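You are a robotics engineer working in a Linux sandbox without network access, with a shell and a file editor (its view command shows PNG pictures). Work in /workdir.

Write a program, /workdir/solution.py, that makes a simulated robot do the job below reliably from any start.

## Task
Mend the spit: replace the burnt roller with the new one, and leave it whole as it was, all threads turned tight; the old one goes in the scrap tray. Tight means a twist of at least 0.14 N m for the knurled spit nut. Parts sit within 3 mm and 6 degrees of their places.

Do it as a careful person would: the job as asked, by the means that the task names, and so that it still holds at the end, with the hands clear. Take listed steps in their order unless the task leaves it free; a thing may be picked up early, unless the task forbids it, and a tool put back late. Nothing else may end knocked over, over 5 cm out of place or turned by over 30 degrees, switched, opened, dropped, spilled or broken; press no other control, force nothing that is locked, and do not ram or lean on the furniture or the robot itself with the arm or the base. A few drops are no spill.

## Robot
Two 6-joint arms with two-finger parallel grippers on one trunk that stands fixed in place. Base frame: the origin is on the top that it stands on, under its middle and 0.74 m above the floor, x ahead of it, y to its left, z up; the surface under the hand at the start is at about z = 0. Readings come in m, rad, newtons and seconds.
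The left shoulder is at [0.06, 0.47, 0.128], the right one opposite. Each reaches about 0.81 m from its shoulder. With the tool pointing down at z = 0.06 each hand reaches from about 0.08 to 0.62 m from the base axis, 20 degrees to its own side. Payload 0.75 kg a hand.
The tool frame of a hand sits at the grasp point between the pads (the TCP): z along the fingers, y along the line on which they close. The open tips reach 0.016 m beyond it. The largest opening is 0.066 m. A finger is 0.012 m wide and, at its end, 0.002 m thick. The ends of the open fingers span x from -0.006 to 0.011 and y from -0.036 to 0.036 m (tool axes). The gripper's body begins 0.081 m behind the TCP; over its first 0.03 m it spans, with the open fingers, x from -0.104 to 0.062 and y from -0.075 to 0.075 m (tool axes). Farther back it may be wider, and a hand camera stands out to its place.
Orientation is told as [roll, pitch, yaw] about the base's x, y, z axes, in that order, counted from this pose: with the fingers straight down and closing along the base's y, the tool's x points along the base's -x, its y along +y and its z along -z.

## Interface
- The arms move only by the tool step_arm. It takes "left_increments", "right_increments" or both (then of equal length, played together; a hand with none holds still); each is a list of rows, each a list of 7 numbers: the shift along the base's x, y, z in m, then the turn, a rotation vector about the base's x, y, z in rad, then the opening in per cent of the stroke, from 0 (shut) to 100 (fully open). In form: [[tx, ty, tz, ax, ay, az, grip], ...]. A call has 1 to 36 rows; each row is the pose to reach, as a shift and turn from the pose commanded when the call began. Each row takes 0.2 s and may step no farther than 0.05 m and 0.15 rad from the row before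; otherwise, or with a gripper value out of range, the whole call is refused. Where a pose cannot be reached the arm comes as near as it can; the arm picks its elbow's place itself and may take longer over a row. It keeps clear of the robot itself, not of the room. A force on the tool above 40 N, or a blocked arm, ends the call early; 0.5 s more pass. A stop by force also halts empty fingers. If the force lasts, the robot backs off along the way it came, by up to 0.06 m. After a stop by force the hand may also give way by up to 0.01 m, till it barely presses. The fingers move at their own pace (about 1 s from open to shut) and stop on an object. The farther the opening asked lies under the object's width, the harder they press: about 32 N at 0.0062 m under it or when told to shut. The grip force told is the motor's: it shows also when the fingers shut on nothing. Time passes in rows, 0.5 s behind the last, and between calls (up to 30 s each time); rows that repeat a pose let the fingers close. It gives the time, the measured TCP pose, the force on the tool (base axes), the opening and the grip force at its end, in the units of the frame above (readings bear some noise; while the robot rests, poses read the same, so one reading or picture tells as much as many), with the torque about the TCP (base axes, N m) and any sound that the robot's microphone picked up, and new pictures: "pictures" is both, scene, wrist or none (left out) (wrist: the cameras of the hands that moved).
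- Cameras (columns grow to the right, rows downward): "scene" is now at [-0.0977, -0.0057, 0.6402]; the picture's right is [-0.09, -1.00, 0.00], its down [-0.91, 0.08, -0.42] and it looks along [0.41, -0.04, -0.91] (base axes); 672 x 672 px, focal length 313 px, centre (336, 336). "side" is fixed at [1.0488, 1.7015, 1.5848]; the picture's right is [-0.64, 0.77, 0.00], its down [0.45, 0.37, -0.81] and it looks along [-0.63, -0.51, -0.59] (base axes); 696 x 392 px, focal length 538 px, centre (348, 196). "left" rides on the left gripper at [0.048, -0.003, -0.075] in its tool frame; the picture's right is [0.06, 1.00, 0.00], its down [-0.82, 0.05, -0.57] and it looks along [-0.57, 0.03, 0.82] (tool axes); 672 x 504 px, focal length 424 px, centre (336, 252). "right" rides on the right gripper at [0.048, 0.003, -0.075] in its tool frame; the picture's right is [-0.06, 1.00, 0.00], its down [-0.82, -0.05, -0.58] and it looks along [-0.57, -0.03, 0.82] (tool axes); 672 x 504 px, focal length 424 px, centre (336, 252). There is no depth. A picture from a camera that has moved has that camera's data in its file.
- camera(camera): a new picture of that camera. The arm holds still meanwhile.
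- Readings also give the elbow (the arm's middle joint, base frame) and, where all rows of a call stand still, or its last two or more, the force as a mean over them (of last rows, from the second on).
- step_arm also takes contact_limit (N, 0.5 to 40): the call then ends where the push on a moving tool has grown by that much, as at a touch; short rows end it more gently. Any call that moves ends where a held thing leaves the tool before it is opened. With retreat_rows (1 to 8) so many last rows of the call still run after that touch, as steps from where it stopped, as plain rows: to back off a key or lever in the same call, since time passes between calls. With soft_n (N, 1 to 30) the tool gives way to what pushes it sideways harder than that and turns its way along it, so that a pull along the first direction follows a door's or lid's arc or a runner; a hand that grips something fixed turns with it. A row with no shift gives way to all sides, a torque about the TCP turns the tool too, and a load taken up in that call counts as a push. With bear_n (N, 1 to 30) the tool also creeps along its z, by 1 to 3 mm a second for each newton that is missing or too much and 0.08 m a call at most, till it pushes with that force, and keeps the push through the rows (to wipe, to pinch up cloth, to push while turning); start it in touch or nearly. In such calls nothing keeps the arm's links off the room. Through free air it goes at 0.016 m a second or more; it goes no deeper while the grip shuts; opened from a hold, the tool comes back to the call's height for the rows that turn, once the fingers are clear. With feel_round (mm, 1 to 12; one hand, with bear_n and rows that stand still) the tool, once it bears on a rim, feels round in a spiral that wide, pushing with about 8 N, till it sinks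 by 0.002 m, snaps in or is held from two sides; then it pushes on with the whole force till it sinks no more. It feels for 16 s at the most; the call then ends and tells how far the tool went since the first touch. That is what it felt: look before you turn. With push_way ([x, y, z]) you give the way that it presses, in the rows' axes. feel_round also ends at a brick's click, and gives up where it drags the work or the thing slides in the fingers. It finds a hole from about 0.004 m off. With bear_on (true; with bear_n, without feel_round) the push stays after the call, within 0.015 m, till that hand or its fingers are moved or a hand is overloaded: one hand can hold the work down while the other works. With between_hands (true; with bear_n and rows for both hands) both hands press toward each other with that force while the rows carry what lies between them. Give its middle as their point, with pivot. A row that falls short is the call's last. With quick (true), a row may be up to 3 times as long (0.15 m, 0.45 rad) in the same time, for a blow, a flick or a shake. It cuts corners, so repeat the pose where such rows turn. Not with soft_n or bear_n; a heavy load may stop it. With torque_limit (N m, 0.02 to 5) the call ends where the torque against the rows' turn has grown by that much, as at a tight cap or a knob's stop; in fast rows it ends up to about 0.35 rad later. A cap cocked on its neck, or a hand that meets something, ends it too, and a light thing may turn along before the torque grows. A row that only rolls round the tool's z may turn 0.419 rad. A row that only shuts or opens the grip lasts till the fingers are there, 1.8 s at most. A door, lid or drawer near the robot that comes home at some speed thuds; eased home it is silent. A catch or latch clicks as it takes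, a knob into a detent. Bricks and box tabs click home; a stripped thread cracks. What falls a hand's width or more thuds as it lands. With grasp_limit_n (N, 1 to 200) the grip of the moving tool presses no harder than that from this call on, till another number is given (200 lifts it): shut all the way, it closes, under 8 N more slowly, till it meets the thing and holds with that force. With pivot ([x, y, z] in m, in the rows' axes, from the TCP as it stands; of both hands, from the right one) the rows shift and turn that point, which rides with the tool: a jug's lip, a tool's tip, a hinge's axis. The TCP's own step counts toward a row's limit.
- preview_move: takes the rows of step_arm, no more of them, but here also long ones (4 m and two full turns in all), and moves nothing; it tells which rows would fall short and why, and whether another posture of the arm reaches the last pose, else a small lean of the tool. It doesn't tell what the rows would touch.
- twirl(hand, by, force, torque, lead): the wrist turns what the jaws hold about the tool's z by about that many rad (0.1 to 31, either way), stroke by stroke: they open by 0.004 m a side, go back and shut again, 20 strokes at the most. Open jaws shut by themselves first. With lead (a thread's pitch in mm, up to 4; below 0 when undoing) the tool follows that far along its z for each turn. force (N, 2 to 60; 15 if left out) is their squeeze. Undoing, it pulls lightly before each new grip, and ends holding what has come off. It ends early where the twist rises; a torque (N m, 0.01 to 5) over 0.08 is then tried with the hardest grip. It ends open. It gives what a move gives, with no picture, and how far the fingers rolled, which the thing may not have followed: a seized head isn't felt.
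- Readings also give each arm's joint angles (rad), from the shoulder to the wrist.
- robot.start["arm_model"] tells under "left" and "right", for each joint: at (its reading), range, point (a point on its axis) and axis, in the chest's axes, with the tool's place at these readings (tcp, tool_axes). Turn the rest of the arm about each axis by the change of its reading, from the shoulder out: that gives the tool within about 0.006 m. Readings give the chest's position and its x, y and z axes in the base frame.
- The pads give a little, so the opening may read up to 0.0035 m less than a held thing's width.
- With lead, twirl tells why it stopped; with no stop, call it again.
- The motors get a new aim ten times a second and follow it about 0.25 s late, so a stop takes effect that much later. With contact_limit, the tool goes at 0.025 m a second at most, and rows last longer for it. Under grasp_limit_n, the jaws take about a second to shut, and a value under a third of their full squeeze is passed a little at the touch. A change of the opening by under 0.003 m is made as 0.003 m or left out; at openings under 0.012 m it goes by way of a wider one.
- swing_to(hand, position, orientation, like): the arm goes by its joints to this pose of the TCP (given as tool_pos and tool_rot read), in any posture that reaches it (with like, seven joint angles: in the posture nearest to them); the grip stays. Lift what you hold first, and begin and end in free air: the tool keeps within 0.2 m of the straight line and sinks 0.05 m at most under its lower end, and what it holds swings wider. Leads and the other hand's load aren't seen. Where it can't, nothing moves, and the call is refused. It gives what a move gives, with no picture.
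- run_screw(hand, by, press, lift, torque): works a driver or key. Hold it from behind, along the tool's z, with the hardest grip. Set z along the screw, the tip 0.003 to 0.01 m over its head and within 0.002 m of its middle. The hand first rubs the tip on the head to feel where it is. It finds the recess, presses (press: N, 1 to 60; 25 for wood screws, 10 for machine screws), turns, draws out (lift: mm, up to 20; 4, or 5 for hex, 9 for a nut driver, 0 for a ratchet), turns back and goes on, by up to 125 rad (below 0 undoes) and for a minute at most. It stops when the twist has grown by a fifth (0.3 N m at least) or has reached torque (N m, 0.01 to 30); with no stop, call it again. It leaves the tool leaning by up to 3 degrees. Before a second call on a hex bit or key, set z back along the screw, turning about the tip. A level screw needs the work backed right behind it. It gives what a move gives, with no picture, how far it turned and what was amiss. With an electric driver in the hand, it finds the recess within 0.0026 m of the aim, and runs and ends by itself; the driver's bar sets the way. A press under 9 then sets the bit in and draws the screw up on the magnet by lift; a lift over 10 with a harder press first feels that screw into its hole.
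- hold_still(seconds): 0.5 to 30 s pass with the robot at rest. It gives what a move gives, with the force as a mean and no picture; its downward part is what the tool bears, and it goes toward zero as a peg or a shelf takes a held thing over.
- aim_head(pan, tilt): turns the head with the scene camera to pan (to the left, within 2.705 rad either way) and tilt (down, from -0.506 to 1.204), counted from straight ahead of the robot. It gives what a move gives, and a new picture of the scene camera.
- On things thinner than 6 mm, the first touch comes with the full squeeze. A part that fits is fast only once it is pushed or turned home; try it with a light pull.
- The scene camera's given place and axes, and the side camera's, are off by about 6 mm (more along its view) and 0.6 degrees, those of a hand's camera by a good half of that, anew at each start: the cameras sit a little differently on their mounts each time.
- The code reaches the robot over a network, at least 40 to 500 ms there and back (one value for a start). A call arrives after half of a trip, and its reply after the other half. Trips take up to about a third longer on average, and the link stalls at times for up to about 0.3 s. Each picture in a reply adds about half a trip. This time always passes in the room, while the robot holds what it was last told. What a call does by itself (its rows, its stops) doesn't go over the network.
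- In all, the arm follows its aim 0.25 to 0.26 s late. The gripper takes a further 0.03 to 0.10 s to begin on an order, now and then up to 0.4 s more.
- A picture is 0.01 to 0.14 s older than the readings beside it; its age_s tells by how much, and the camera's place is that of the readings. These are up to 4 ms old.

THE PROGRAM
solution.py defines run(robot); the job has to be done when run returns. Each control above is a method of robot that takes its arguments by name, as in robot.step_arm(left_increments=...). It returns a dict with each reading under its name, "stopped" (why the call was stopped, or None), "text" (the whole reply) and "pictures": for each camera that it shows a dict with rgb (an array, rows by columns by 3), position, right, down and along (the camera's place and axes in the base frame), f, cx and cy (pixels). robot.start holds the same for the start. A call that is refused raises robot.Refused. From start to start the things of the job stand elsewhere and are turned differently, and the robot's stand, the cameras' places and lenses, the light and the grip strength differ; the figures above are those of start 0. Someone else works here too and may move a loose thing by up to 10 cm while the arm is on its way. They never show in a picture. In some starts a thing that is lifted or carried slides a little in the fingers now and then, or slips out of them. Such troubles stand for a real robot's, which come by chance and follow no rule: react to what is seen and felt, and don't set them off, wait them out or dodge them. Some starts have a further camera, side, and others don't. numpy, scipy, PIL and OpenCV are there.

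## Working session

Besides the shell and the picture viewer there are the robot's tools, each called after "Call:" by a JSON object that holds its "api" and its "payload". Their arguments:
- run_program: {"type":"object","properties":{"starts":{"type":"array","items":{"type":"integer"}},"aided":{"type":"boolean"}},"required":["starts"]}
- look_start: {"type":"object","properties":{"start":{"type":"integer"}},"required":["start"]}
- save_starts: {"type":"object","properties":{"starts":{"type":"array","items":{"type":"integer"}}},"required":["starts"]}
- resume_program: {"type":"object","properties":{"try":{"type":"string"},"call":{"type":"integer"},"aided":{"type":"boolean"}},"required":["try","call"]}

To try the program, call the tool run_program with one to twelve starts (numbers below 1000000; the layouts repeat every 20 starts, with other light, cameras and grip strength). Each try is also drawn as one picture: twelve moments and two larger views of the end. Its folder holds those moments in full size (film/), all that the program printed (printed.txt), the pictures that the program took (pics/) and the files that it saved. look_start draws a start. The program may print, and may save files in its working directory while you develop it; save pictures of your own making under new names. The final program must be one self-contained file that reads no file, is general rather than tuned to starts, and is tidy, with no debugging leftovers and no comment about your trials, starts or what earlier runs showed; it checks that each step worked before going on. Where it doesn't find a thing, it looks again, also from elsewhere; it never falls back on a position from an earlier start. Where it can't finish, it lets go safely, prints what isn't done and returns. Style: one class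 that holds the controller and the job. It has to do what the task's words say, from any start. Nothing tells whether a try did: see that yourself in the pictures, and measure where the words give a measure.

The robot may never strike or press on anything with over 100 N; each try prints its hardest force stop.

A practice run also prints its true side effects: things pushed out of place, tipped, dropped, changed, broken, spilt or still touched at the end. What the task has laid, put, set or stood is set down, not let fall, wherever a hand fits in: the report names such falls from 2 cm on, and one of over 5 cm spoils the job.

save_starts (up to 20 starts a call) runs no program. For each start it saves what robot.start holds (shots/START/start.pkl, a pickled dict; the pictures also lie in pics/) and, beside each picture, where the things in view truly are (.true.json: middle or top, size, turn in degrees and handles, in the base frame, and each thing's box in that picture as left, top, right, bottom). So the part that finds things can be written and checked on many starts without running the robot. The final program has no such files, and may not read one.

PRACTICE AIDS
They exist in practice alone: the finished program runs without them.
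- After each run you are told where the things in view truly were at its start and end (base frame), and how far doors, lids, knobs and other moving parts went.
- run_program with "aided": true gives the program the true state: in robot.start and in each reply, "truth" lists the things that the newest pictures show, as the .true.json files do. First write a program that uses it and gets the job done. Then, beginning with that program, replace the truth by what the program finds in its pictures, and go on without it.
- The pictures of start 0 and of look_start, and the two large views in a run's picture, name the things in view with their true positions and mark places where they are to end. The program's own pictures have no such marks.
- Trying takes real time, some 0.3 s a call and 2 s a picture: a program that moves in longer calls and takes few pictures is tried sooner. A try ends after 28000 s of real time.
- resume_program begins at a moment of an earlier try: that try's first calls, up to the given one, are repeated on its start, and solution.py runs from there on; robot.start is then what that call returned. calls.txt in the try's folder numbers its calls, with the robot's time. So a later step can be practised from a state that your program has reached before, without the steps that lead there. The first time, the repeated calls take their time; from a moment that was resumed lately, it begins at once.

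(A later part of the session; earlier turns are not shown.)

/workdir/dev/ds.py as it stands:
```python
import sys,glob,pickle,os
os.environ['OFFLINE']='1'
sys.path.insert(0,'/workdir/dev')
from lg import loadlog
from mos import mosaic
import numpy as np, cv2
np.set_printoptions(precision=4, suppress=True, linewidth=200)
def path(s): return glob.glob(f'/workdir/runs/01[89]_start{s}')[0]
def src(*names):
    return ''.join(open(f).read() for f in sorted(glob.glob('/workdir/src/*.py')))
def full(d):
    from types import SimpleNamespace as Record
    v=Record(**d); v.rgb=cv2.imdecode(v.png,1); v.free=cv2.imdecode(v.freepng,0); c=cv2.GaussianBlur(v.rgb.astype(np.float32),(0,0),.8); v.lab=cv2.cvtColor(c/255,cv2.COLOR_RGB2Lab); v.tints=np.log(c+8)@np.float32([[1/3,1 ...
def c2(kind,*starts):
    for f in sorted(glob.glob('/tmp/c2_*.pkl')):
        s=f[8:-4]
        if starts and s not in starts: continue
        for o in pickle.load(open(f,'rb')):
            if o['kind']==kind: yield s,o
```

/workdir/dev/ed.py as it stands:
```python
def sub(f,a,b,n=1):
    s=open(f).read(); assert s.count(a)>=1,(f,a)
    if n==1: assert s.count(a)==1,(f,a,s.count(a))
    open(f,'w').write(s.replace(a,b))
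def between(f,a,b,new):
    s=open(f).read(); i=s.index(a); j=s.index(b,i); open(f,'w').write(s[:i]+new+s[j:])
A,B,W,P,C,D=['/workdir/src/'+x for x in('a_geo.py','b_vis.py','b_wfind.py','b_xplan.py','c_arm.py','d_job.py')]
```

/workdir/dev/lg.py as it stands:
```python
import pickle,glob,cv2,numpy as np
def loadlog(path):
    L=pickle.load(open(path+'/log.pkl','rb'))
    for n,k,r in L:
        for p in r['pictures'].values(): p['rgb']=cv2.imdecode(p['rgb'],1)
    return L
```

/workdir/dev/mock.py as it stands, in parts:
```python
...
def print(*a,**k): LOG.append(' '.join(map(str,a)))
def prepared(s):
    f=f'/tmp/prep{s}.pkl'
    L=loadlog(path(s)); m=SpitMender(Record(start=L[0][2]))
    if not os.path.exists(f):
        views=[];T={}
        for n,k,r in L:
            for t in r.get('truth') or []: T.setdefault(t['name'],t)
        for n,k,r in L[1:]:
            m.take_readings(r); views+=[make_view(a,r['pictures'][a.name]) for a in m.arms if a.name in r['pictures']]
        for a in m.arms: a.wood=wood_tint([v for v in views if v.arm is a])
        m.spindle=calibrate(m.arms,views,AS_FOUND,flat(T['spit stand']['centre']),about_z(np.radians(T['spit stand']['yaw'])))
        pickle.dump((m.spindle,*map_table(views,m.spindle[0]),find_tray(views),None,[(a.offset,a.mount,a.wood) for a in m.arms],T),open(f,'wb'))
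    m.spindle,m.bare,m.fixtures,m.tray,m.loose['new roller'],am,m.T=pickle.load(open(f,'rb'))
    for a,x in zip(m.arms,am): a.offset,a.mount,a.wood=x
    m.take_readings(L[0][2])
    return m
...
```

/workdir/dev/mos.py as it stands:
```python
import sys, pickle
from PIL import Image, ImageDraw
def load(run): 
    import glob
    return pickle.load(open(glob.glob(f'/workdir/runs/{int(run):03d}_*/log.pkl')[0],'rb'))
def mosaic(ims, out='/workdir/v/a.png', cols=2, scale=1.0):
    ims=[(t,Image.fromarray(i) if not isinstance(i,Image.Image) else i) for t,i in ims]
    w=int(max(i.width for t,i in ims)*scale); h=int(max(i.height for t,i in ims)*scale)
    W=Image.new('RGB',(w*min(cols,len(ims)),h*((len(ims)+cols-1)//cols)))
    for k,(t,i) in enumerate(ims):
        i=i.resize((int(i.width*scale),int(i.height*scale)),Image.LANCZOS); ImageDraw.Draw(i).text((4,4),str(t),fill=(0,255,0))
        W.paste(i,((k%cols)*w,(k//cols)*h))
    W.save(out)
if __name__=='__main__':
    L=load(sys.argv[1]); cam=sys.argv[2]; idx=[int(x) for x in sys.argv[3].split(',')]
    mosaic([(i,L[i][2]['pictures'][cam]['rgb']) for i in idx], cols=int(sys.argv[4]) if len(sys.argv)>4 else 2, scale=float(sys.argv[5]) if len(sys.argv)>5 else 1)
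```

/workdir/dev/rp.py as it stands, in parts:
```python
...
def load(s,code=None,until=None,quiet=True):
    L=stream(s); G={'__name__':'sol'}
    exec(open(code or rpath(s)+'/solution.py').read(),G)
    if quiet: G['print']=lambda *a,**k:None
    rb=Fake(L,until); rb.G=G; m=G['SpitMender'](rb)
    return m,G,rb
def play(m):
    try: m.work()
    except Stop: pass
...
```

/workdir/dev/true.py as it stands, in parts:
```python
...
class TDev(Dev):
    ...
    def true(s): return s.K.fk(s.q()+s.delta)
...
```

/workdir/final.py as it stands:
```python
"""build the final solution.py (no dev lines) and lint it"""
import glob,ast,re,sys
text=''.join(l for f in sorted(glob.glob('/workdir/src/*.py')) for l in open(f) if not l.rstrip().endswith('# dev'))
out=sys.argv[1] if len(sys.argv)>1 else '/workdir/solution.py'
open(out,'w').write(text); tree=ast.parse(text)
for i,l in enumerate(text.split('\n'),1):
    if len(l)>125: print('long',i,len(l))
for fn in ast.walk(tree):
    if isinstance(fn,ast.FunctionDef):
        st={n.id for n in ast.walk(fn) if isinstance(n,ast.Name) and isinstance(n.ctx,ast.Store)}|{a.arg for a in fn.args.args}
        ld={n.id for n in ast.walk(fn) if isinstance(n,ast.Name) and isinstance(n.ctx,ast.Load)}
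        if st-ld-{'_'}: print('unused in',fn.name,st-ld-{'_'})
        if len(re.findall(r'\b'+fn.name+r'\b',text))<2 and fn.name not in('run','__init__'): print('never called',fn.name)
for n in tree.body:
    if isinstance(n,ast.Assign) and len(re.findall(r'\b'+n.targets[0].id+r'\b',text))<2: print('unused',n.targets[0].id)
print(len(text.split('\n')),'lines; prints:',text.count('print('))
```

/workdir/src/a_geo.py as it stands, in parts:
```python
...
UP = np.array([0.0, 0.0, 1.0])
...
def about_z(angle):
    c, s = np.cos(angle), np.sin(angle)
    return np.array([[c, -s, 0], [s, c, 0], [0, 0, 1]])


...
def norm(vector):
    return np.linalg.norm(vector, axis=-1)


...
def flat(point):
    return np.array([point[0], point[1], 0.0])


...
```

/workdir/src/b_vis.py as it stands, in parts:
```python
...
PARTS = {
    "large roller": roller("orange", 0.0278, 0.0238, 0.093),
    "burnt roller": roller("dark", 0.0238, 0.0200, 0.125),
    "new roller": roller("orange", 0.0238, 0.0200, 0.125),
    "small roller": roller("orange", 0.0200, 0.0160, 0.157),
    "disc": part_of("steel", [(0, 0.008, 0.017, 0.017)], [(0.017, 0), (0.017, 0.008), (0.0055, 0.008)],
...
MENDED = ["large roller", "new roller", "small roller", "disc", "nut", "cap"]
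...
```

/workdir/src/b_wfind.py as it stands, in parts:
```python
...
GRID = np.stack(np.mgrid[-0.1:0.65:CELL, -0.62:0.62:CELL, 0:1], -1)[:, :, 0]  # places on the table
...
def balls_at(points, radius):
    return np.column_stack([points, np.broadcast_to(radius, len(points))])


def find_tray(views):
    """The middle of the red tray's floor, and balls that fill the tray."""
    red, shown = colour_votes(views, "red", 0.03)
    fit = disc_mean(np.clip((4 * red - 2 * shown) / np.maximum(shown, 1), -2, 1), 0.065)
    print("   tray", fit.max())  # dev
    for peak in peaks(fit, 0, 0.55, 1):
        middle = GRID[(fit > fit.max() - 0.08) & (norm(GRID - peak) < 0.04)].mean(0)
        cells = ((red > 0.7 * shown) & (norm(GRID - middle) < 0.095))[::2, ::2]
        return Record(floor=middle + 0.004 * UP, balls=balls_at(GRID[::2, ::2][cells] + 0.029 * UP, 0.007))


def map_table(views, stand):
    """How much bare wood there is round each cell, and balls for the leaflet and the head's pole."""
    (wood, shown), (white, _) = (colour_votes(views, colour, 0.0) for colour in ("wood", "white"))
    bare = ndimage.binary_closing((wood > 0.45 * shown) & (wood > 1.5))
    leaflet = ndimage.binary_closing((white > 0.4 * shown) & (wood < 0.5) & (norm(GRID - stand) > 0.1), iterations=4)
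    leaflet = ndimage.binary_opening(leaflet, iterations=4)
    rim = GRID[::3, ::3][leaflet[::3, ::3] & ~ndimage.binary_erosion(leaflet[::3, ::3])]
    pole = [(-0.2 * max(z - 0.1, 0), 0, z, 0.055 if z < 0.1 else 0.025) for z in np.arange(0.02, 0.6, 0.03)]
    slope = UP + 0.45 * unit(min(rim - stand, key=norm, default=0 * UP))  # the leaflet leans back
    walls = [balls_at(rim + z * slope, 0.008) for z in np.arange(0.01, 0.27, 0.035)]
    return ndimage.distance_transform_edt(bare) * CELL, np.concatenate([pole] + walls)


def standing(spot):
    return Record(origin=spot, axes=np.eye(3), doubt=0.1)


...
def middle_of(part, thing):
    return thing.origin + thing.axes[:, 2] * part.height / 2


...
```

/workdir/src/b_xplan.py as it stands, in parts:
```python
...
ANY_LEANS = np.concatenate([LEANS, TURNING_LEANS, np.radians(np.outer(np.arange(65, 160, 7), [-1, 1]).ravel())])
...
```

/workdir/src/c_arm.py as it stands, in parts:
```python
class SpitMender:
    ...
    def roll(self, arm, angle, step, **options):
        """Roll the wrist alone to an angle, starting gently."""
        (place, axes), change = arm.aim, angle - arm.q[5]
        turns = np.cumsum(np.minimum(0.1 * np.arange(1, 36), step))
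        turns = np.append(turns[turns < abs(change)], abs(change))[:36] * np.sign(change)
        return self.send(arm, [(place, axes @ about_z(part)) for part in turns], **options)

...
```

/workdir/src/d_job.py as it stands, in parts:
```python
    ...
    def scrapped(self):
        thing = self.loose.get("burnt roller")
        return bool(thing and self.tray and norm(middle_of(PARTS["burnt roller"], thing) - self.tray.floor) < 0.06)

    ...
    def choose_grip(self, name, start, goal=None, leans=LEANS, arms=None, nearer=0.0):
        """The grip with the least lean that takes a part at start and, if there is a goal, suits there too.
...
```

```bash
cd /workdir/dev && python - <<'E'
from ed import *
sub(W,'''        cells = ((red > 0.7 * shown) & (norm(GRID - middle) < 0.095))[::2, ::2]
        return Record(floor=middle + 0.004 * UP, balls=balls_at(GRID[::2, ::2][cells] + 0.029 * UP, 0.007))''','''        cells = ndimage.binary_fill_holes((red > 0.7 * shown) & (norm(GRID - middle) < 0.095))[::2, ::2]
        rim = GRID[::2, ::2][cells & ~ndimage.binary_erosion(cells)]
        return Record(floor=middle + 0.004 * UP, balls=balls_at(rim + 0.029 * UP, 0.007))''')
sub(W,"and balls that fill the tray.","and balls along its rim.")
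sub(D,"norm(middle_of(PARTS[\"burnt roller\"], thing) - self.tray.floor) < 0.06)","norm(middle_of(PARTS[\"burnt roller\"], thing) - self.tray.floor) < 0.07)")
E
rm /tmp/prep1*.pkl; (python mock.py 100 110 > /tmp/a.txt 2>&1 &  python mock.py 110 120 > /tmp/b.txt 2>&1; wait); cat /tmp/a.txt /tmp/b.txt | sed -E 's/room .* cpu/cpu/' | cut -c1-120
cat > t51.py <<'E'
from mock import *
for s in range(100,120):
    m=prepared(s); t=m.T.get('cone spit scrap') or m.T['scrap tray']; c=np.array(t.get('centre',t.get('top'))); A=about_z(np.radians(t['yaw']))
    l=np.abs((m.tray.balls[:,:3]-c)@A)[:,:2]; d=np.maximum(l[:,0]-.075,l[:,1]-.06)
    m.stack=MENDED[:1]; m.loose={}; out=[]
    for name in('new roller','small roller','disc','cap'):
        r=PARTS[name].radius; o=''
        for x,y in((0,0),(.03,0),(0,.02),(.07-r,0),(0,-.055+r),(-.07+r,.055-r)):
            m.loose={name:standing(flat(c)+A@[x,y,.004])}
            g=[k for k,n in enumerate((0,.003,.006)) if m.choose_grip(name,m.loose[name],leans=ANY_LEANS[[0,4,7,8,11]],nearer=n)]
            o+=str(g[0]) if g else 'X'
        out.append(o)
    builtins.print(s,len(l),(np.percentile(d,[0,10,50,90,100])*1e3).round(),((m.tray.floor-c)[:2]*1e3).round(),*out,flush=True)
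E
python t51.py
```

```text
100 False t 63 pics 24 reach 0 cpu 0  ["Setback: the new roller isn't to be seen", "Setback: the new roller isn't to be 
101 False t 65 pics 24 reach 0 cpu 0  ["Setback: the new roller isn't to be seen", "Setback: the new roller isn't to be 
102 False t 63 pics 24 reach 0 cpu 0  ["Setback: the new roller isn't to be seen", "Setback: the new roller isn't to be 
103 False t 65 pics 24 reach 0 cpu 0  ["Setback: the new roller isn't to be seen", "Setback: the new roller isn't to be 
104 False t 66 pics 24 reach 0 cpu 0  ["Setback: the new roller isn't to be seen", "Setback: the new roller isn't to be 
105 False t 66 pics 24 reach 0 cpu 0  ["Setback: the new roller isn't to be seen", "Setback: the new roller isn't to be 
106 False t 64 pics 24 reach 0 cpu 1  ["Setback: the new roller isn't to be seen", "Setback: the new roller isn't to be 
107 False t 65 pics 24 reach 0 cpu 0  ["Setback: the new roller isn't to be seen", "Setback: the new roller isn't to be 
108 False t 63 pics 24 reach 0 cpu 0  ["Setback: the new roller isn't to be seen", "Setback: the new roller isn't to be 
109 False t 66 pics 24 reach 0 cpu 0  ["Setback: the new roller isn't to be seen", "Setback: the new roller isn't to be 
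110 False t 63 pics 24 reach 0 cpu 0  ["Setback: the new roller isn't to be seen", "Setback: the new roller isn't to be 
111 False t 66 pics 24 reach 1 cpu 0  ["Setback: the new roller isn't to be seen", "Setback: the new roller isn't to be 
112 False t 63 pics 24 reach 0 cpu 0  ["Setback: the new roller isn't to be seen", "Setback: the new roller isn't to be 
113 False t 65 pics 24 reach 0 cpu 0  ["Setback: the new roller isn't to be seen", "Setback: the new roller isn't to be 
114 False t 63 pics 24 reach 0 cpu 0  ["Setback: the new roller isn't to be seen", "Setback: the new roller isn't to be 
115 False t 65 pics 24 reach 0 cpu 0  ["Setback: the new roller isn't to be seen", "Setback: the new roller isn't to be 
116 False t 63 pics 24 reach 0 cpu 0  ["Setback: the new roller isn't to be seen", "Setback: the new roller isn't to be 
117 False t 63 pics 24 reach 0 cpu 0  ["Setback: the new roller isn't to be seen", "Setback: the new roller isn't to be 
118 False t 63 pics 24 reach 0 cpu 0  ["Setback: the new roller isn't to be seen", "Setback: the new roller isn't to be 
119 False t 65 pics 24 reach 0 cpu 0  ["Setback: the new roller isn't to be seen", "Setback: the new roller isn't to be 
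100 41 [-8. -5. -1.  3.  7.] [-5. -1.] 00000X 00000X 01010X 00022X
101 54 [-29. -25.  -5.   4.   6.] [-1. -8.] 0X2X0X 0X2X0X 1X2X1X 0X2X2X
102 42 [-9. -6. -2.  3.  5.] [2. 3.] 00000X 00001X 01012X 0002XX
103 40 [-8. -7. -2.  2.  7.] [ 4. -2.] 00000X 00000X 01011X 00022X
104 37 [-11. -11.  -1.   4.   4.] [-7.  4.] 00001X 0000XX 01012X 0002XX
105 50 [-27. -27.  -1.   2.   6.] [-6. -9.] 012X0X 012X0X 011X0X 011X2X
106 39 [-7. -7. -5.  3.  9.] [ 1. -3.] 00000X 00001X 01011X 0001XX
107 57 [-44. -27.  -7.   1.  10.] [-4. -8.] 1XXX0X 1XXX0X 1XXX1X 1XXXXX
108 48 [-21. -18.  -8.   1.   3.] [ 8. -2.] 0002XX 0002XX 0102XX 000XXX
109 39 [-11.  -6.  -1.   3.   5.] [-4.  1.] 00000X 00000X 01011X 000XXX
110 65 [-25. -23.  -3.   4.   6.] [-5. -3.] 0X0X0X 0X0X0X 1X1X1X 0X1XXX
111 42 [-11.  -8.  -2.   4.   7.] [ 6. -3.] 00000X 00000X 01010X 00021X
112 42 [-9. -7. -2.  5.  8.] [4. 6.] 00000X 00000X 01011X 0001XX
113 42 [-7. -6. -1.  5.  7.] [ 3. -2.] 00000X 00000X 01010X 00022X
114 41 [-10.  -4.  -0.   3.   7.] [ 3. -1.] 00000X 00000X 01010X 0002XX
115 48 [-34. -29.  -6.   1.   6.] [ -5. -10.] 00XX0X 00XX0X 01XX1X 00XX2X
116 41 [-9. -7. -1.  4.  6.] [ 3. -1.] 00000X 00000X 01010X 00021X
117 38 [-10.  -3.  -1.   3.   3.] [ 5. -4.] 00000X 00000X 01010X 00021X
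118 45 [-11. -11.  -1.   7.   8.] [ 8. -2.] 00000X 00000X 01011X 00011X
119 40 [-8. -7. -2.  2.  6.] [ 4. -1.] 00000X 00000X 01011X 00022X
```

```bash
cd /workdir/dev && python - <<'E'
from ed import *
between(W,'''        middle = GRID[(fit > fit.max()''','''

def map_table''','''        cells = ndimage.binary_opening((red > 0.7 * shown) & (norm(GRID - peak) < 0.11), iterations=2)
        corners = np.pad(cv2.boxPoints(cv2.minAreaRect(GRID[cells, :2].astype(np.float32))), ((0, 0), (0, 1)))
        print("   tray size", norm(corners - np.roll(corners, 1, 0))[:2], corners.mean(0))  # dev
        rim = np.linspace(corners, np.roll(corners, 1, 0), 14, endpoint=False).reshape(-1, 3)
        return Record(floor=corners.mean(0) + 0.004 * UP, balls=balls_at(rim + 0.029 * UP, 0.007))
''')
sub('mock.py',"find_tray(views),None,","find_tray(views),Record(origin=np.array(T['new roller']['centre'])-.016*UP,axes=np.eye(3),doubt=.1),")
E
sed -n '/^def find_tray/,/^def map_table/p' ../src/b_wfind.py
cat > t52.py <<'E'
from rp import *
from ds import src
import json
N={}; exec(src(),N); norm=N['norm']; np.set_printoptions(precision=1,suppress=True); out=[]
N['print']=lambda *a,**k:out.append(a)
for s in sys.argv[1:]:
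    m,G,rb=load(s,until=30); orig=G['find_tray']
    T=[t for f in glob.glob(f'/workdir/shots/{int(s)%20}/pics/*.true.json') for t in json.load(open(f)) if 'scrap' in t['name']]
    class Done(BaseException): pass
    def f(views):
        o=orig(views); n=N['find_tray'](views)
        c=np.array(T[0].get('centre',T[0].get('top'))) if T else o.floor
        print(s,'old',(o.floor-c)[:2]*1e3,'new',(n.floor-c)[:2]*1e3,np.sort(out[-1][1])*1e3,flush=True); raise Done
    G['find_tray']=f
    try: play(m)
    except Done: pass
E
(python t52.py 200 202 204 205 207 210 211 214 216 218 220 > /tmp/a.txt 2>&1) & (python t52.py 221 223 226 228 229 232 233 235 237 239 231 > /tmp/b.txt 2>&1); wait; cat /tmp/a.txt /tmp/b.txt
```

```text
def find_tray(views):
    """The middle of the red tray's floor, and balls along its rim."""
    red, shown = colour_votes(views, "red", 0.03)
    fit = disc_mean(np.clip((4 * red - 2 * shown) / np.maximum(shown, 1), -2, 1), 0.065)
    print("   tray", fit.max())  # dev
    for peak in peaks(fit, 0, 0.55, 1):
        cells = ndimage.binary_opening((red > 0.7 * shown) & (norm(GRID - peak) < 0.11), iterations=2)
        corners = np.pad(cv2.boxPoints(cv2.minAreaRect(GRID[cells, :2].astype(np.float32))), ((0, 0), (0, 1)))
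        print("   tray size", norm(corners - np.roll(corners, 1, 0))[:2], corners.mean(0))  # dev
        rim = np.linspace(corners, np.roll(corners, 1, 0), 14, endpoint=False).reshape(-1, 3)
        return Record(floor=corners.mean(0) + 0.004 * UP, balls=balls_at(rim + 0.029 * UP, 0.007))


def map_table(views, stand):
Traceback (most recent call last):
  File "/workdir/dev/t52.py", line 7, in <module>
    m,G,rb=load(s,until=30); orig=G['find_tray']
           ~~~~^^^^^^^^^^^^
  File "/workdir/dev/rp.py", line 34, in load
    rb=Fake(L,until); rb.G=G; m=G['SpitMender'](rb)
                                ~~~~~~~~~~~~~~~^^^^
  File "<string>", line 776, in __init__
  File "<string>", line 116, in make_arm
KeyError: 'left'
Traceback (most recent call last):
  File "/workdir/dev/t52.py", line 8, in <module>
    T=[t for f in glob.glob(f'/workdir/shots/{int(s)%20}/pics/*.true.json') for t in json.load(open(f)) if 'scrap' in t['name']]
                                                                                                                      ~^^^^^^^^
TypeError: string indices must be integers, not 'str'
```

```bash
cd /workdir/dev && sed -i "s/for t in json.load(open(f)) if/for t in json.load(open(f))['things'] if/" t52.py && (python t52.py 202 204 205 207 210 211 214 216 218 220 > /tmp/a.txt 2>&1) & (cd /workdir/dev; sleep 1; python t52.py 221 223 226 228 229 232 233 235 237 239 231 > /tmp/b.txt 2>&1); wait; cat /tmp/a.txt /tmp/b.txt
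```

```text
202 old [-2.68  5.5 ] new [2.04 0.31] [124.81 156.7 ]
204 old [-6.79  3.52] new [-4.25  4.25] [123.74 155.56]
205 old [-2.11 -4.74] new [-4.75 -5.25] [116.67 141.42]
207 old [ 6.32 -3.43] new [8.66 1.85] [119.54 156.11]
210 old [ 0.07 -1.21] new [0.25 0.75] [123.74 155.56]
211 old [ 4. -4.] new [  8.5 -14. ] [102. 113.]
214 old [0. 0.] new [-1.01  1.39] [124.84 158.13]
216 old [ 3.33 -4.33] new [ 6.01 -2.35] [124.49 158.26]
218 old [0. 0.] new [-1.5  4.5] [120.75 156.52]
220 old [1.35 0.65] new [1.76 1.93] [124.54 156.2 ]
221 old [ 1.81 -1.93] new [3.25 0.25] [127.28 152.03]
223 old [ 6.09 -1.97] new [ 6.25 -0.25] [123.74 155.56]
226 old [ 2.46 -4.97] new [11.75 -5.75] [ 95.46 155.56]
228 old [7.   2.57] new [3.81 1.51] [111.21 159.91]
229 old [-1.41  0.28] new [-0.59  0.61] [123.23 155.69]
232 old [4.55 1.58] new [3.55 2.25] [121.55 157.6 ]
233 old [ -3.63 -12.74] new [ 12.4 -11.7] [100. 155.]
235 old [ 4.9  -1.94] new [ 6.26 -0.61] [125.48 155.56]
237 old [-1.5 -5.5] new [  0.75 -20.75] [102.53 127.28]
239 old [5.19 1.22] new [ 6.25 -2.25] [116.67 148.49]
231 old [ 5.07 -0.71] new [ 4.24 -0.17] [123.8  156.93]
```

```bash
cd /workdir/dev && python - <<'E'
s=open('t52.py').read()
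s=s.replace("        print(s,'old'","        pickle.dump((N['colour_votes'](views,'red',.03),c if T else None,o.floor),open(f'/tmp/tray{s}.pkl','wb')); raise Done\n        print(s,'old'")
open('t52.py','w').write(s)
E
(python t52.py 202 204 205 207 210 211 214 216 218 220 > /tmp/a.txt 2>&1) & (python t52.py 221 223 226 228 229 232 233 235 237 239 231 > /tmp/b.txt 2>&1); wait
cat > t53.py <<'E'
from ds import *
exec(src()); np.set_printoptions(precision=1)
D=[(f[9:12],*pickle.load(open(f,'rb'))) for f in sorted(glob.glob('/tmp/tray*.pkl'))]
print('old',np.sort([norm((o-c)[:2])*1e3 for s,_,c,o in D if c is not None]))
for th in(.4,.5,.6,.7):
  for op in(0,1):
    E=[];S=[]
    for s,(red,shown),c,o in D:
        cells=(red>th*shown)&(norm(GRID-flat(o))<.11)
        if op: cells=ndimage.binary_opening(cells)
        (x,y),wh,a=cv2.minAreaRect(GRID[cells,:2].astype(np.float32)); S.append(np.sort(wh)*1e3)
        if c is not None: E.append(norm(np.array([x,y])-c[:2])*1e3)
    print(th,op,np.sort(E)[[9,-4,-3,-2,-1]],np.min(S,0),np.median(S,0),np.max(S,0))
ims=[]
for s,(red,shown),c,o in D:
    i,j=np.unravel_index(norm(GRID-flat(o)).argmin(),red.shape); ims.append((s,(255*red/np.maximum(shown,1))[i-25:i+25,j-25:j+25].astype(np.uint8)))
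mosaic([(s,np.dstack([i]*3)) for s,i in ims],cols=7,scale=3.5)
E
python t53.py
```

```text
old [ 1.2  1.4  1.5  2.6  4.8  5.1  5.2  5.3  5.3  5.5  5.5  5.7  5.7  6.1  6.4  7.2  7.5  7.6 13.2]
0.4 0 [ 6.2  9.9 10.1 12.9 13.1] [124.4 159.1] [134.4 165. ] [145.3 179.7]
0.4 1 [ 5.5  8.7  9.7 10.1 11.9] [124.4 155.6] [131.1 163.6] [139.3 176.6]
0.5 0 [ 4.8  8.   8.9  9.2 12.7] [118.8 155.6] [129.  161.7] [136.  179.8]
0.5 1 [4.8 7.2 8.  9.2 9.3] [118.3 155.6] [127.6 161.5] [133.8 171.1]
0.6 0 [5.2 6.1 7.6 7.8 9.5] [117.2 155.6] [126.1 159.5] [128.8 169. ]
0.6 1 [5.4 6.3 6.9 7.8 8.9] [115.8 155.6] [125.8 159. ] [128.8 165.7]
0.7 0 [4.6 6.2 6.3 6.3 8.7] [115.8 152. ] [123.8 156.2] [128.1 160.8]
0.7 1 [ 4.8  6.5  6.5  8.  11. ] [111.6 146.7] [123.7 155.6] [127.4 159.9]
```

View /workdir/v/a.png

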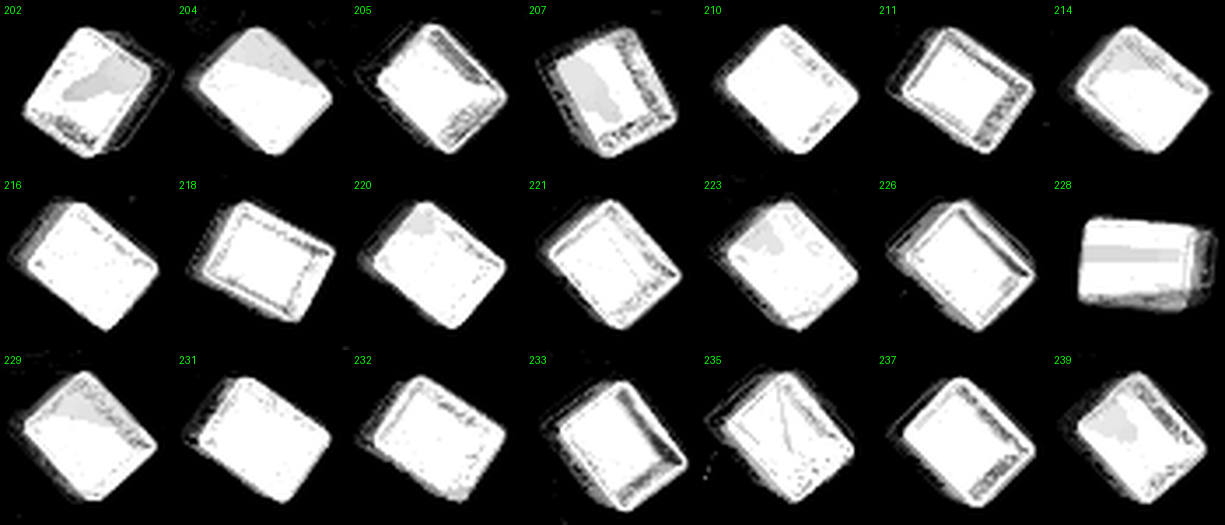

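```bash
cd /workdir/dev && python - <<'E'
from ed import *
sub(W,'''cells = ndimage.binary_opening((red > 0.7 * shown) & (norm(GRID - peak) < 0.11), iterations=2)''','''cells = (red > np.maximum(0.7 * shown, 1.5)) & (norm(GRID - peak) < 0.11)''')
E
rm -f /tmp/prep1*.pkl; (python mock.py 100 110 > /tmp/a.txt 2>&1 &  python mock.py 110 120 > /tmp/b.txt 2>&1; wait); cat /tmp/a.txt /tmp/b.txt | sed -E 's/room .* cpu/cpu/' | cut -c1-120; python t51.py
```

```text
100 True t 543 pics 55 reach 6 cpu 3 r6 r6 r6 r6 r6 l9 l6 r6 r6 r6 r6 r6 r6 []
101 True t 488 pics 49 reach 4 cpu 2 l9 l9 l9 l9 l9 l9 l9 l9 l9 l9 l9 []
102 True t 498 pics 49 reach 4 cpu 4 l15 r0 r0 r0 r0 r0 r0 r0 r0 r0 l18 []
103 True t 481 pics 49 reach 8 cpu 2 l0 l0 l0 l3 l3 l3 l3 l0 l9 l0 l0 []
104 True t 491 pics 49 reach 9 cpu 2 l6 l6 l6 l6 l6 l9 l9 l6 l6 l6 l6 []
105 True t 488 pics 49 reach 3 cpu 2 r0 r0 r0 r3 l9 l9 r6 r0 r0 r0 r0 []
106 True t 485 pics 49 reach 6 cpu 3 l12 l12 l12 l12 l12 l12 l12 l12 l12 l12 l12 []
107 True t 478 pics 49 reach 3 cpu 2 l0 l0 l0 l0 l0 l0 l0 l0 l0 l0 l0 []
108 True t 483 pics 49 reach 4 cpu 2 r0 r0 r0 r6 r6 r6 r6 r0 r0 r0 r0 []
109 True t 489 pics 49 reach 3 cpu 2 r0 r0 r0 r0 l9 l12 r3 r3 r3 r0 r3 []
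110 True t 520 pics 52 reach 1 cpu 4 r15 r15 r15 r15 r22 l6 r15 r15 r15 r15 r15 r15 []
111 True t 492 pics 49 reach 2 cpu 3 r0 r0 r0 r0 l12 l12 r3 r0 r0 r0 r0 []
112 True t 530 pics 55 reach 2 cpu 5 r0 r0 r0 r0 r0 l9 l0 r22 r3 r3 r3 r0 r3 []
113 True t 474 pics 49 reach 6 cpu 3 l0 l0 l0 l0 l0 l0 l0 l0 l0 l0 l0 []
114 True t 515 pics 52 reach 2 cpu 5 r9 r9 r9 r9 r12 l18 r18 r9 r9 r9 r9 r9 []
115 True t 485 pics 49 reach 4 cpu 3 l6 l6 l6 l6 l6 l9 l9 l9 l9 l6 l9 []
116 True t 475 pics 49 reach 2 cpu 2 l0 l0 l0 l0 l0 l0 l0 l0 l0 l0 l0 []
117 True t 539 pics 55 reach 5 cpu 3 r9 r9 r9 r9 r9 l0 l0 r22 r9 r9 r9 r9 r9 []
118 True t 538 pics 55 reach 2 cpu 3 r9 r9 r9 r9 r9 l0 l27 r12 r12 r12 r12 r9 r12 []
119 True t 485 pics 49 reach 7 cpu 2 l0 l0 l0 l0 l0 l3 l3 l3 l3 l0 l3 []
100 56 [-0.  0.  4.  7.  7.] [-3.  3.] 000002 00000X 00010X 00012X
101 56 [-2. -2.  6.  7.  7.] [ 6. -0.] 00000X 00000X 00010X 00001X
102 56 [-2. -1.  4.  7.  7.] [4. 1.] 00000X 00000X 01010X 00002X
103 56 [-1. -1.  4.  7.  7.] [4. 0.] 00000X 00000X 01010X 00000X
104 56 [-8. -8.  3.  8.  8.] [-7.  4.] 00000X 00001X 01011X 0002XX
105 56 [-1. -1.  2.  6.  6.] [-2. -3.] 00000X 00000X 01010X 00021X
106 56 [0. 0. 3. 9. 9.] [-2. -2.] 00000X 00000X 01010X 00011X
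107 56 [-3. -3.  1. 10. 11.] [6. 2.] 00000X 00000X 01010X 00001X
108 56 [-13. -11.   4.   6.   7.] [7. 0.] 00001X 00002X 01012X 0001XX
109 56 [-1. -1.  4.  8.  9.] [-5.  2.] 000002 00000X 01010X 00022X
110 56 [-1. -0.  5.  7.  8.] [-2.  2.] 000002 00000X 00010X 00011X
111 56 [-4. -3.  4.  7.  8.] [ 5. -2.] 00000X 00000X 00010X 00010X
112 56 [-2. -2.  2. 10. 11.] [1. 6.] 00000X 00000X 00010X 00002X
113 56 [-2.  0.  5.  9. 10.] [ 4. -1.] 00000X 00000X 00010X 00000X
114 56 [1. 2. 4. 8. 9.] [3. 2.] 00000X 00000X 00010X 00000X
115 56 [-3. -2.  1.  6.  6.] [4. 1.] 00000X 00000X 01010X 00012X
116 56 [-2. -1.  5.  6.  6.] [ 3. -2.] 00000X 00000X 01010X 00010X
117 56 [-3. -3.  6. 10. 10.] [ 6. -3.] 00000X 00000X 00010X 00000X
118 56 [-6. -4.  7. 11. 12.] [8. 1.] 00000X 00000X 00010X 00000X
119 56 [-1. -1.  4.  8.  8.] [5. 1.] 00000X 00000X 00010X 00001X
```

```bash
cd /workdir && python final.py && wc -l solution.py && awk 'length > 120 {print FILENAME": "FNR}' solution.py && sed -n 1,330p solution.py
```

```text
unused in joints {'self'}
unused in view {'self'}
unused in aligned {'self'}
1494 lines; prints: 2
1493 solution.py
"""Mend the cone spit: swap its burnt roller for the new one and put it together again."""
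from types import SimpleNamespace as Record

import cv2
import numpy as np
from scipy import ndimage
from scipy.optimize import least_squares
from scipy.spatial.transform import Rotation

UP = np.array([0.0, 0.0, 1.0])
TOOL_DOWN = np.diag([-1.0, 1.0, -1.0])
STROKE = 0.066
PAD = np.array([0.0035, 0.0, 0.009])  # middle of the pads in tool axes
FRICTION = np.array([3.0, 16.0, 10.5, 3.6, 5.4, 2.7]) * 1e-3  # rad by which each joint trails its aim
JOINT_RANGE = np.array([[-1.325, -1.0, 0.62, -1.3, -1.7, -2.95],  # as of the left arm
                        [1.05, 1.15, 2.7, 1.3, 2.14, 2.95]])


# ---------------------------------------------------------------- geometry

def turn(vector):
    return cv2.Rodrigues(np.asarray(vector, float))[0]


def turn_of(matrix):
    return Rotation.from_matrix(matrix).as_rotvec()


def about_y(angle):
    c, s = np.cos(angle), np.sin(angle)
    return np.array([[c, 0, s], [0, 1, 0], [-s, 0, c]])


def about_z(angle):
    c, s = np.cos(angle), np.sin(angle)
    return np.array([[c, -s, 0], [s, c, 0], [0, 0, 1]])


def wrap(angle, period=2 * np.pi):
    return (angle + period / 2) % period - period / 2


def norm(vector):
    return np.linalg.norm(vector, axis=-1)


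def unit(vector):
    return vector / np.maximum(norm(vector)[..., None], 1e-12)


def bearing(vector):
    return np.arctan2(vector[1], vector[0])


def flat(point):
    return np.array([point[0], point[1], 0.0])


def swing(way, goal):
    """The shortest turn that brings one direction onto another."""
    across = np.cross(way, goal)
    return turn(unit(across) * np.arctan2(norm(across), way @ goal))


def attitude(yaw, lean=0.0):
    """Tool axes with the fingers down, leaning towards yaw and closing level, across it."""
    return about_z(yaw) @ about_y(-lean) @ TOOL_DOWN


def forward(arm, q):
    """Tool place and axes at the joint angles q."""
    waist = about_z(q[0])
    fore = waist @ about_y(q[1] + q[2])
    axes = fore @ about_z(q[3]) @ about_y(q[4]) @ about_z(q[5])
    upper = waist @ about_y(q[1] + arm.kink)
    return arm.shoulder + arm.upper * upper[:, 2] + arm.fore * fore[:, 2] + arm.hand * axes[:, 2], axes


def inverse(arm, place, axes, near=np.zeros(6)):
    """Joint angles for a tool pose, with the wrist's posture nearest to near."""
    wrist = place - arm.hand * axes[:, 2] - arm.shoulder
    span = min(norm(wrist), arm.upper + arm.fore - 1e-9)
    slope = np.arctan2(np.hypot(wrist[0], wrist[1]), wrist[2])
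    upper = slope - np.arccos(np.clip((span**2 + arm.upper**2 - arm.fore**2) / (2 * span * arm.upper), -1, 1))
    fore = slope + np.arccos(np.clip((span**2 + arm.fore**2 - arm.upper**2) / (2 * span * arm.fore), -1, 1))
    waist = bearing(wrist)
    rest = (about_z(waist) @ about_y(fore)).T @ axes
    twist = near[3] + wrap(bearing(rest[:, 2]) - near[3], np.pi)
    rest = about_z(-twist) @ rest
    roll = near[5] + wrap(np.arctan2(rest[1, 0], rest[1, 1]) - near[5])
    return np.array([waist, upper - arm.kink, fore - upper + arm.kink, twist, np.arctan2(rest[0, 2], rest[2, 2]), roll])


def sag(arm, q):
    """Steady part of the difference between the joints' aim and their angles."""
    lever = arm.fore * np.sin(q[1] + q[2]) + arm.upper * np.sin(q[1] + arm.kink)
    return arm.bias + [0, -0.045 * lever, -0.003, 0, 0, 0]


def within_reach(arm, q, margin=0.0):
    reading = (q - arm.offset) * [arm.side, 1, 1, 1, 1, 1]
    spare = np.minimum(reading - JOINT_RANGE[0], JOINT_RANGE[1] - reading) / [1, 1, 3, 1, 1, 1]
    return spare.min() > margin and abs(reading[4]) > 0.3


def make_arm(start, name):
    model, chest = start["arm_model"][name], np.array(start["chest position"])
    point, at = np.array(model["point"]), model["at"]
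    upper = point[3] - point[1]
    along = upper @ np.cross(model["axis"][1], UP)
    arm = Record(name=name, side=1 if name == "left" else -1, shoulder=point[1] + chest, upper=norm(upper),
                 fore=norm(point[5] - point[3]), hand=norm(model["tcp"] - point[5]),
                 kink=np.arctan2(along, upper[2]) - at[1], bias=np.zeros(6), offset=np.zeros(6), mount=np.zeros(6),
                 grip=100.0, held=None, way_out=None, adrift=True)
    place, axes = tool_reading(start, name)
    picture = start["pictures"][name]
    eye_axes = Rotation.from_matrix(np.array([picture["right"], picture["down"], picture["along"]]).T).as_matrix()
    arm.eye, arm.eye_axes, arm.aim = (picture["position"] - place) @ axes, axes.T @ eye_axes, (place, axes)
    arm.focal, arm.centre = picture["f"], np.array([picture["cx"], picture["cy"]]) - 0.5
    arm.size = picture["rgb"].shape[:2]
    return arm


def tool_reading(reply, name):
    turned = Rotation.from_euler("xyz", reply[name + "_tool_rot"]).as_matrix()
    return np.array(reply[name + "_tool_pos"]), turned @ TOOL_DOWN


# ---------------------------------------------------------------- shapes

def shape_of(cones=(), rims=(), lines=(), screens=()):
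    """Cones are (low z, high z, low radius, high radius), rims (radius, z); screens only hide edges."""
    return Record(cones=list(cones), rims=list(rims), lines=[np.array(line) for line in lines], screens=list(screens))


def part_of(colour, cones, rims, seat, tips, tilts):
    """A part's shape from its foot up and its foot's height on the spit.

    The fingertips go tips above the foot; tilts are the degrees from upright at which the part can also lie.
    """
    _, _, radius, top_radius = max(cones, key=lambda cone: cone[1] - cone[0])
    return Record(colour=colour, shape=shape_of(cones, rims), height=cones[-1][1], radius=radius,
                  taper=radius - top_radius, seat=seat, tips=tips, tilts=np.radians(tilts))


def roller(colour, low, high, seat):
    rims = [(low, 0), (high, 0.032), (0.0045, 0), (0.0045, 0.032)]
    return part_of(colour, [(0, 0.032, low, high)], rims, seat, 0.014, [97, 180])


PARTS = {
    "large roller": roller("orange", 0.0278, 0.0238, 0.093),
    "burnt roller": roller("dark", 0.0238, 0.0200, 0.125),
    "new roller": roller("orange", 0.0238, 0.0200, 0.125),
    "small roller": roller("orange", 0.0200, 0.0160, 0.157),
    "disc": part_of("steel", [(0, 0.008, 0.017, 0.017)], [(0.017, 0), (0.017, 0.008), (0.0055, 0.008)],
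                    0.189, 0.0022, [90]),
    "nut": part_of("brass", [(0, 0.003, 0.0075, 0.0075), (0.003, 0.014, 0.0137, 0.0137)],
                   [(0.005, 0), (0.0075, 0), (0.0137, 0.003), (0.0137, 0.014), (0.0042, 0.014)],
                   0.1977, 0.003, [90, 180]),
    "cap": part_of("dark", [(0, 0.017, 0.009, 0.009), (0.017, 0.023, 0.009, 0.004)], [(0.009, 0), (0.004, 0.023)],
                   0.213, 0.004, [90, 130]),
}
AS_FOUND = ["large roller", "burnt roller", "small roller", "disc", "nut", "cap"]
MENDED = ["large roller", "new roller", "small roller", "disc", "nut", "cap"]
PIN_TIP = 0.226


def spit_shape(stack, lift=0.0, stand=False):
    """The spindle with the named parts on it, the last one raised by lift, from the foot of the stand."""
    cones, rims, top = [(0.090, 0.093, 0.03, 0.03)], [(0.03, 0.093), (0.0278, 0.093)], 0.093
    for name in stack:
        part = PARTS[name]
        foot = part.seat + lift * (name == stack[-1])
        cones += [(low + foot, high + foot, *radii) for low, high, *radii in part.shape.cones]
        rims += [(radius, z + foot) for radius, z in part.shape.rims if radius > 0.0056 and (z > 0 or name == "disc")]
        top = foot + part.height
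    if top < 0.2:
        cones.append((top, 0.21, 0.004, 0.004))
    if "cap" in stack:
        rims.append((0.004, top))
    else:
        cones.append((max(top, 0.212), 0.2245, 0.0025, 0.0025))
    corners = np.array([(1, 1, 0), (-1, 1, 0), (-1, -1, 0), (1, -1, 0)]) * 0.068 + 0.014 * UP
    lines = [(0.95 * a + 0.05 * b, 0.05 * a + 0.95 * b) for a, b in zip(corners, np.roll(corners, 1, 0))]
    return shape_of(cones, rims, lines if stand else (), [(0.014, 0.06, 0.024, 0.021)])


def ring(radius, z, count):
    angle = (np.arange(count) + 0.5) * 2 * np.pi / count
    return np.stack([radius * np.cos(angle), radius * np.sin(angle), np.full(count, z)], 1)


def finger_points(points, width, side):
    return (np.array(points) + [0, width / 2, 0]) * [1, side, 1]


def finger_shape(width):
    edges = [[(0.0075, 0, 0.0162), (-0.001, 0, 0.0165)], [(-0.0035, 0.0006, 0.0113), (-0.020, 0.0051, -0.030)],
             [(0.0083, 0.0048, 0.0126), (0.0135, 0.0188, -0.0164)]]
    return shape_of(lines=[finger_points(edge, width, side) for side in (1, -1) for edge in edges])


def screened(points, eye, cones):
    """Which of the points a cone hides from the eye."""
    sight = eye - points
    rise = np.where(np.abs(sight[:, 2]) < 1e-9, 1e-9, sight[:, 2])
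    hidden = np.zeros(len(points), bool)
    for low, high, low_radius, high_radius in cones:
        ends = (np.array([[low + 1e-4], [high - 1e-4]]) - points[:, 2]) / rise
        first, last = np.maximum(ends.min(0), 0), np.minimum(ends.max(0), 1)
        taper = (high_radius - low_radius) / (high - low)
        radius, growth = low_radius - 2e-4 + taper * (points[:, 2] - low), taper * rise
        a = (sight[:, :2] ** 2).sum(1) - growth**2
        b = (points[:, :2] * sight[:, :2]).sum(1) - radius * growth
        c = (points[:, :2] ** 2).sum(1) - radius**2
        nearest = np.clip(-b / np.where(np.abs(a) < 1e-12, 1e-12, a), first, last)
        hidden |= (first < last) & (np.min([a * t * t + 2 * b * t + c for t in (first, last, nearest)], 0) < 0)
    return hidden


def outline(shape, eye, spacing):
    """Points and directions of the edges that an eye sees, spacing rad apart, in the shape's own axes."""
    points, ways, lines = [], [], list(shape.lines)
    for radius, z in shape.rims:
        count = int(np.clip(2 * np.pi * radius / norm(eye - z * UP) / spacing, 10, 90))
        points.append(ring(radius, z, count))
        ways.append(np.cross(UP, ring(1, 0, count)))
    for low, high, low_radius, high_radius in shape.cones:
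        share = (low_radius + (high_radius - low_radius) * (eye[2] - low) / (high - low)) / max(norm(eye[:2]), 1e-9)
        for side in (1, -1) if abs(share) < 1 else ():
            out = about_z(bearing(eye) + side * np.arccos(share))[:, 0]
            lines.append((low_radius * out + low * UP, high_radius * out + high * UP))
    for a, b in lines:
        count = int(np.clip(norm(np.cross(b - a, unit(eye - a))) / norm(eye - a) / spacing, 1, 36))
        points.append(a + (np.arange(count)[:, None] + 0.5) / count * (b - a))
        ways.append(np.tile(unit(b - a), (count, 1)))
    points, ways = np.concatenate(points), np.concatenate(ways)
    seen = ~screened(points, eye, shape.cones + shape.screens)
    return points[seen], ways[seen]


# ---------------------------------------------------------------- pictures

def view_from(arm, place, axes):
    """The hand's camera at a tool pose, as yet without a picture."""
    return Record(eye=place + axes @ (arm.eye + arm.mount[:3]), axes=axes @ turn(arm.mount[3:]) @ arm.eye_axes,
                  focal=arm.focal, centre=arm.centre, size=arm.size)


def in_tool_axes(arm):
    return view_from(arm, np.zeros(3), np.eye(3))


def make_view(arm, picture):
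    colours = cv2.GaussianBlur(picture["rgb"].astype(np.float32), (0, 0), 0.8)
    tints = np.log(colours + 8) @ np.float32([[1 / 3, 1, 0], [1 / 3, -1, 1], [1 / 3, 0, -1]])
    view = Record(arm=arm, q=arm.q, lab=cv2.cvtColor(colours / 255, cv2.COLOR_RGB2Lab), tints=tints,
                  free=past_hand(arm))
    return place_view(view)


def place_view(view):
    """Put the view's camera where the arm's present calibration has it."""
    vars(view).update(vars(view_from(view.arm, *forward(view.arm, view.q + view.arm.offset))))
    return view


def project(view, points):
    local = (points - view.eye) @ view.axes
    return view.centre + view.focal * local[..., :2] / np.maximum(local[..., 2:], 1e-3)


def rays(view, pixels):
    pixels = np.asarray(pixels, float)
    return unit(np.concatenate([(pixels - view.centre) / view.focal, np.ones_like(pixels[..., :1])], -1) @ view.axes.T)


def sample(image, pixels):
    pixels = pixels.astype(np.float32)
    return cv2.remap(image, pixels[..., 0], pixels[..., 1], cv2.INTER_LINEAR, borderMode=cv2.BORDER_REPLICATE)


def silhouette(view, shape, origin, axes):
    """Mask of the pixels that a shape's cones cover."""
    mask = np.zeros(view.size, np.uint8)
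    for low, high, low_radius, high_radius in shape.cones + shape.screens:
        points = np.concatenate([ring(low_radius, low, 24), ring(high_radius, high, 24)]) @ axes.T + origin
        cv2.fillConvexPoly(mask, cv2.convexHull(np.clip(project(view, points), -5000, 5000).astype(np.int32)), 1)
    return mask


def past_hand(arm, held=None):
    """Mask of the pixels that the hand's own fingers, and a thing held in them, leave free."""
    view = in_tool_axes(arm)
    free = np.pad(np.ones(np.subtract(arm.size, 8), np.uint8), 4)
    corners = [(0.0095, -0.001, 0.017), (-0.002, -0.001, 0.017), (-0.036, 0.008, -0.065), (-0.03, 0.3, -0.06),
               (0.0185, 0.3, -0.032), (0.0175, 0.026, -0.032)]
    for side in (1, -1):
        cv2.fillPoly(free, [project(view, finger_points(corners, arm.width, side)).astype(np.int32)], 0)
    if held:
        free[cv2.dilate(silhouette(view, PARTS[held.name].shape, held.origin, held.axes), np.ones((11, 11))) > 0] = 0
    return free


def edges_in(view, shape, origin, axes, gap=5.0):
    """A shape's visible edge points, their pixels and the edges' normals there."""
    points, ways = outline(shape, (view.eye - origin) @ axes, gap / view.focal)
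    places = points @ axes.T + origin
    pixels = project(view, places)
    along = unit(project(view, places + 1e-4 * ways @ axes.T) - pixels)
    return points, pixels, along[:, ::-1] * [1, -1]


def is_free(view, pixels):
    return sample(view.free, pixels[None] if pixels.ndim == 2 else pixels).reshape(pixels.shape[:-1]) > 0


def contrast(view, pixels, normals):
    return norm(sample(view.lab, pixels + 0.75 * normals) - sample(view.lab, pixels - 0.75 * normals)) / 1.5


def nearest_edges(view, pixels, normals, window):
    """Distance along each normal to the likeliest edge within the window, and its contrast."""
    shifts = np.arange(-window, window + 0.1, 0.5)
    strength = contrast(view, pixels[:, None] + shifts[:, None] * normals[:, None], normals[:, None])
    inner = strength[:, 1:-1]
    peak = (inner >= strength[:, :-2]) & (inner > strength[:, 2:])
    score = peak * inner / (inner + 4) * np.exp(-0.5 * (shifts[1:-1] / (0.7 * window)) ** 2)
    rows, best = np.arange(len(pixels)), score.argmax(1) + 1
```

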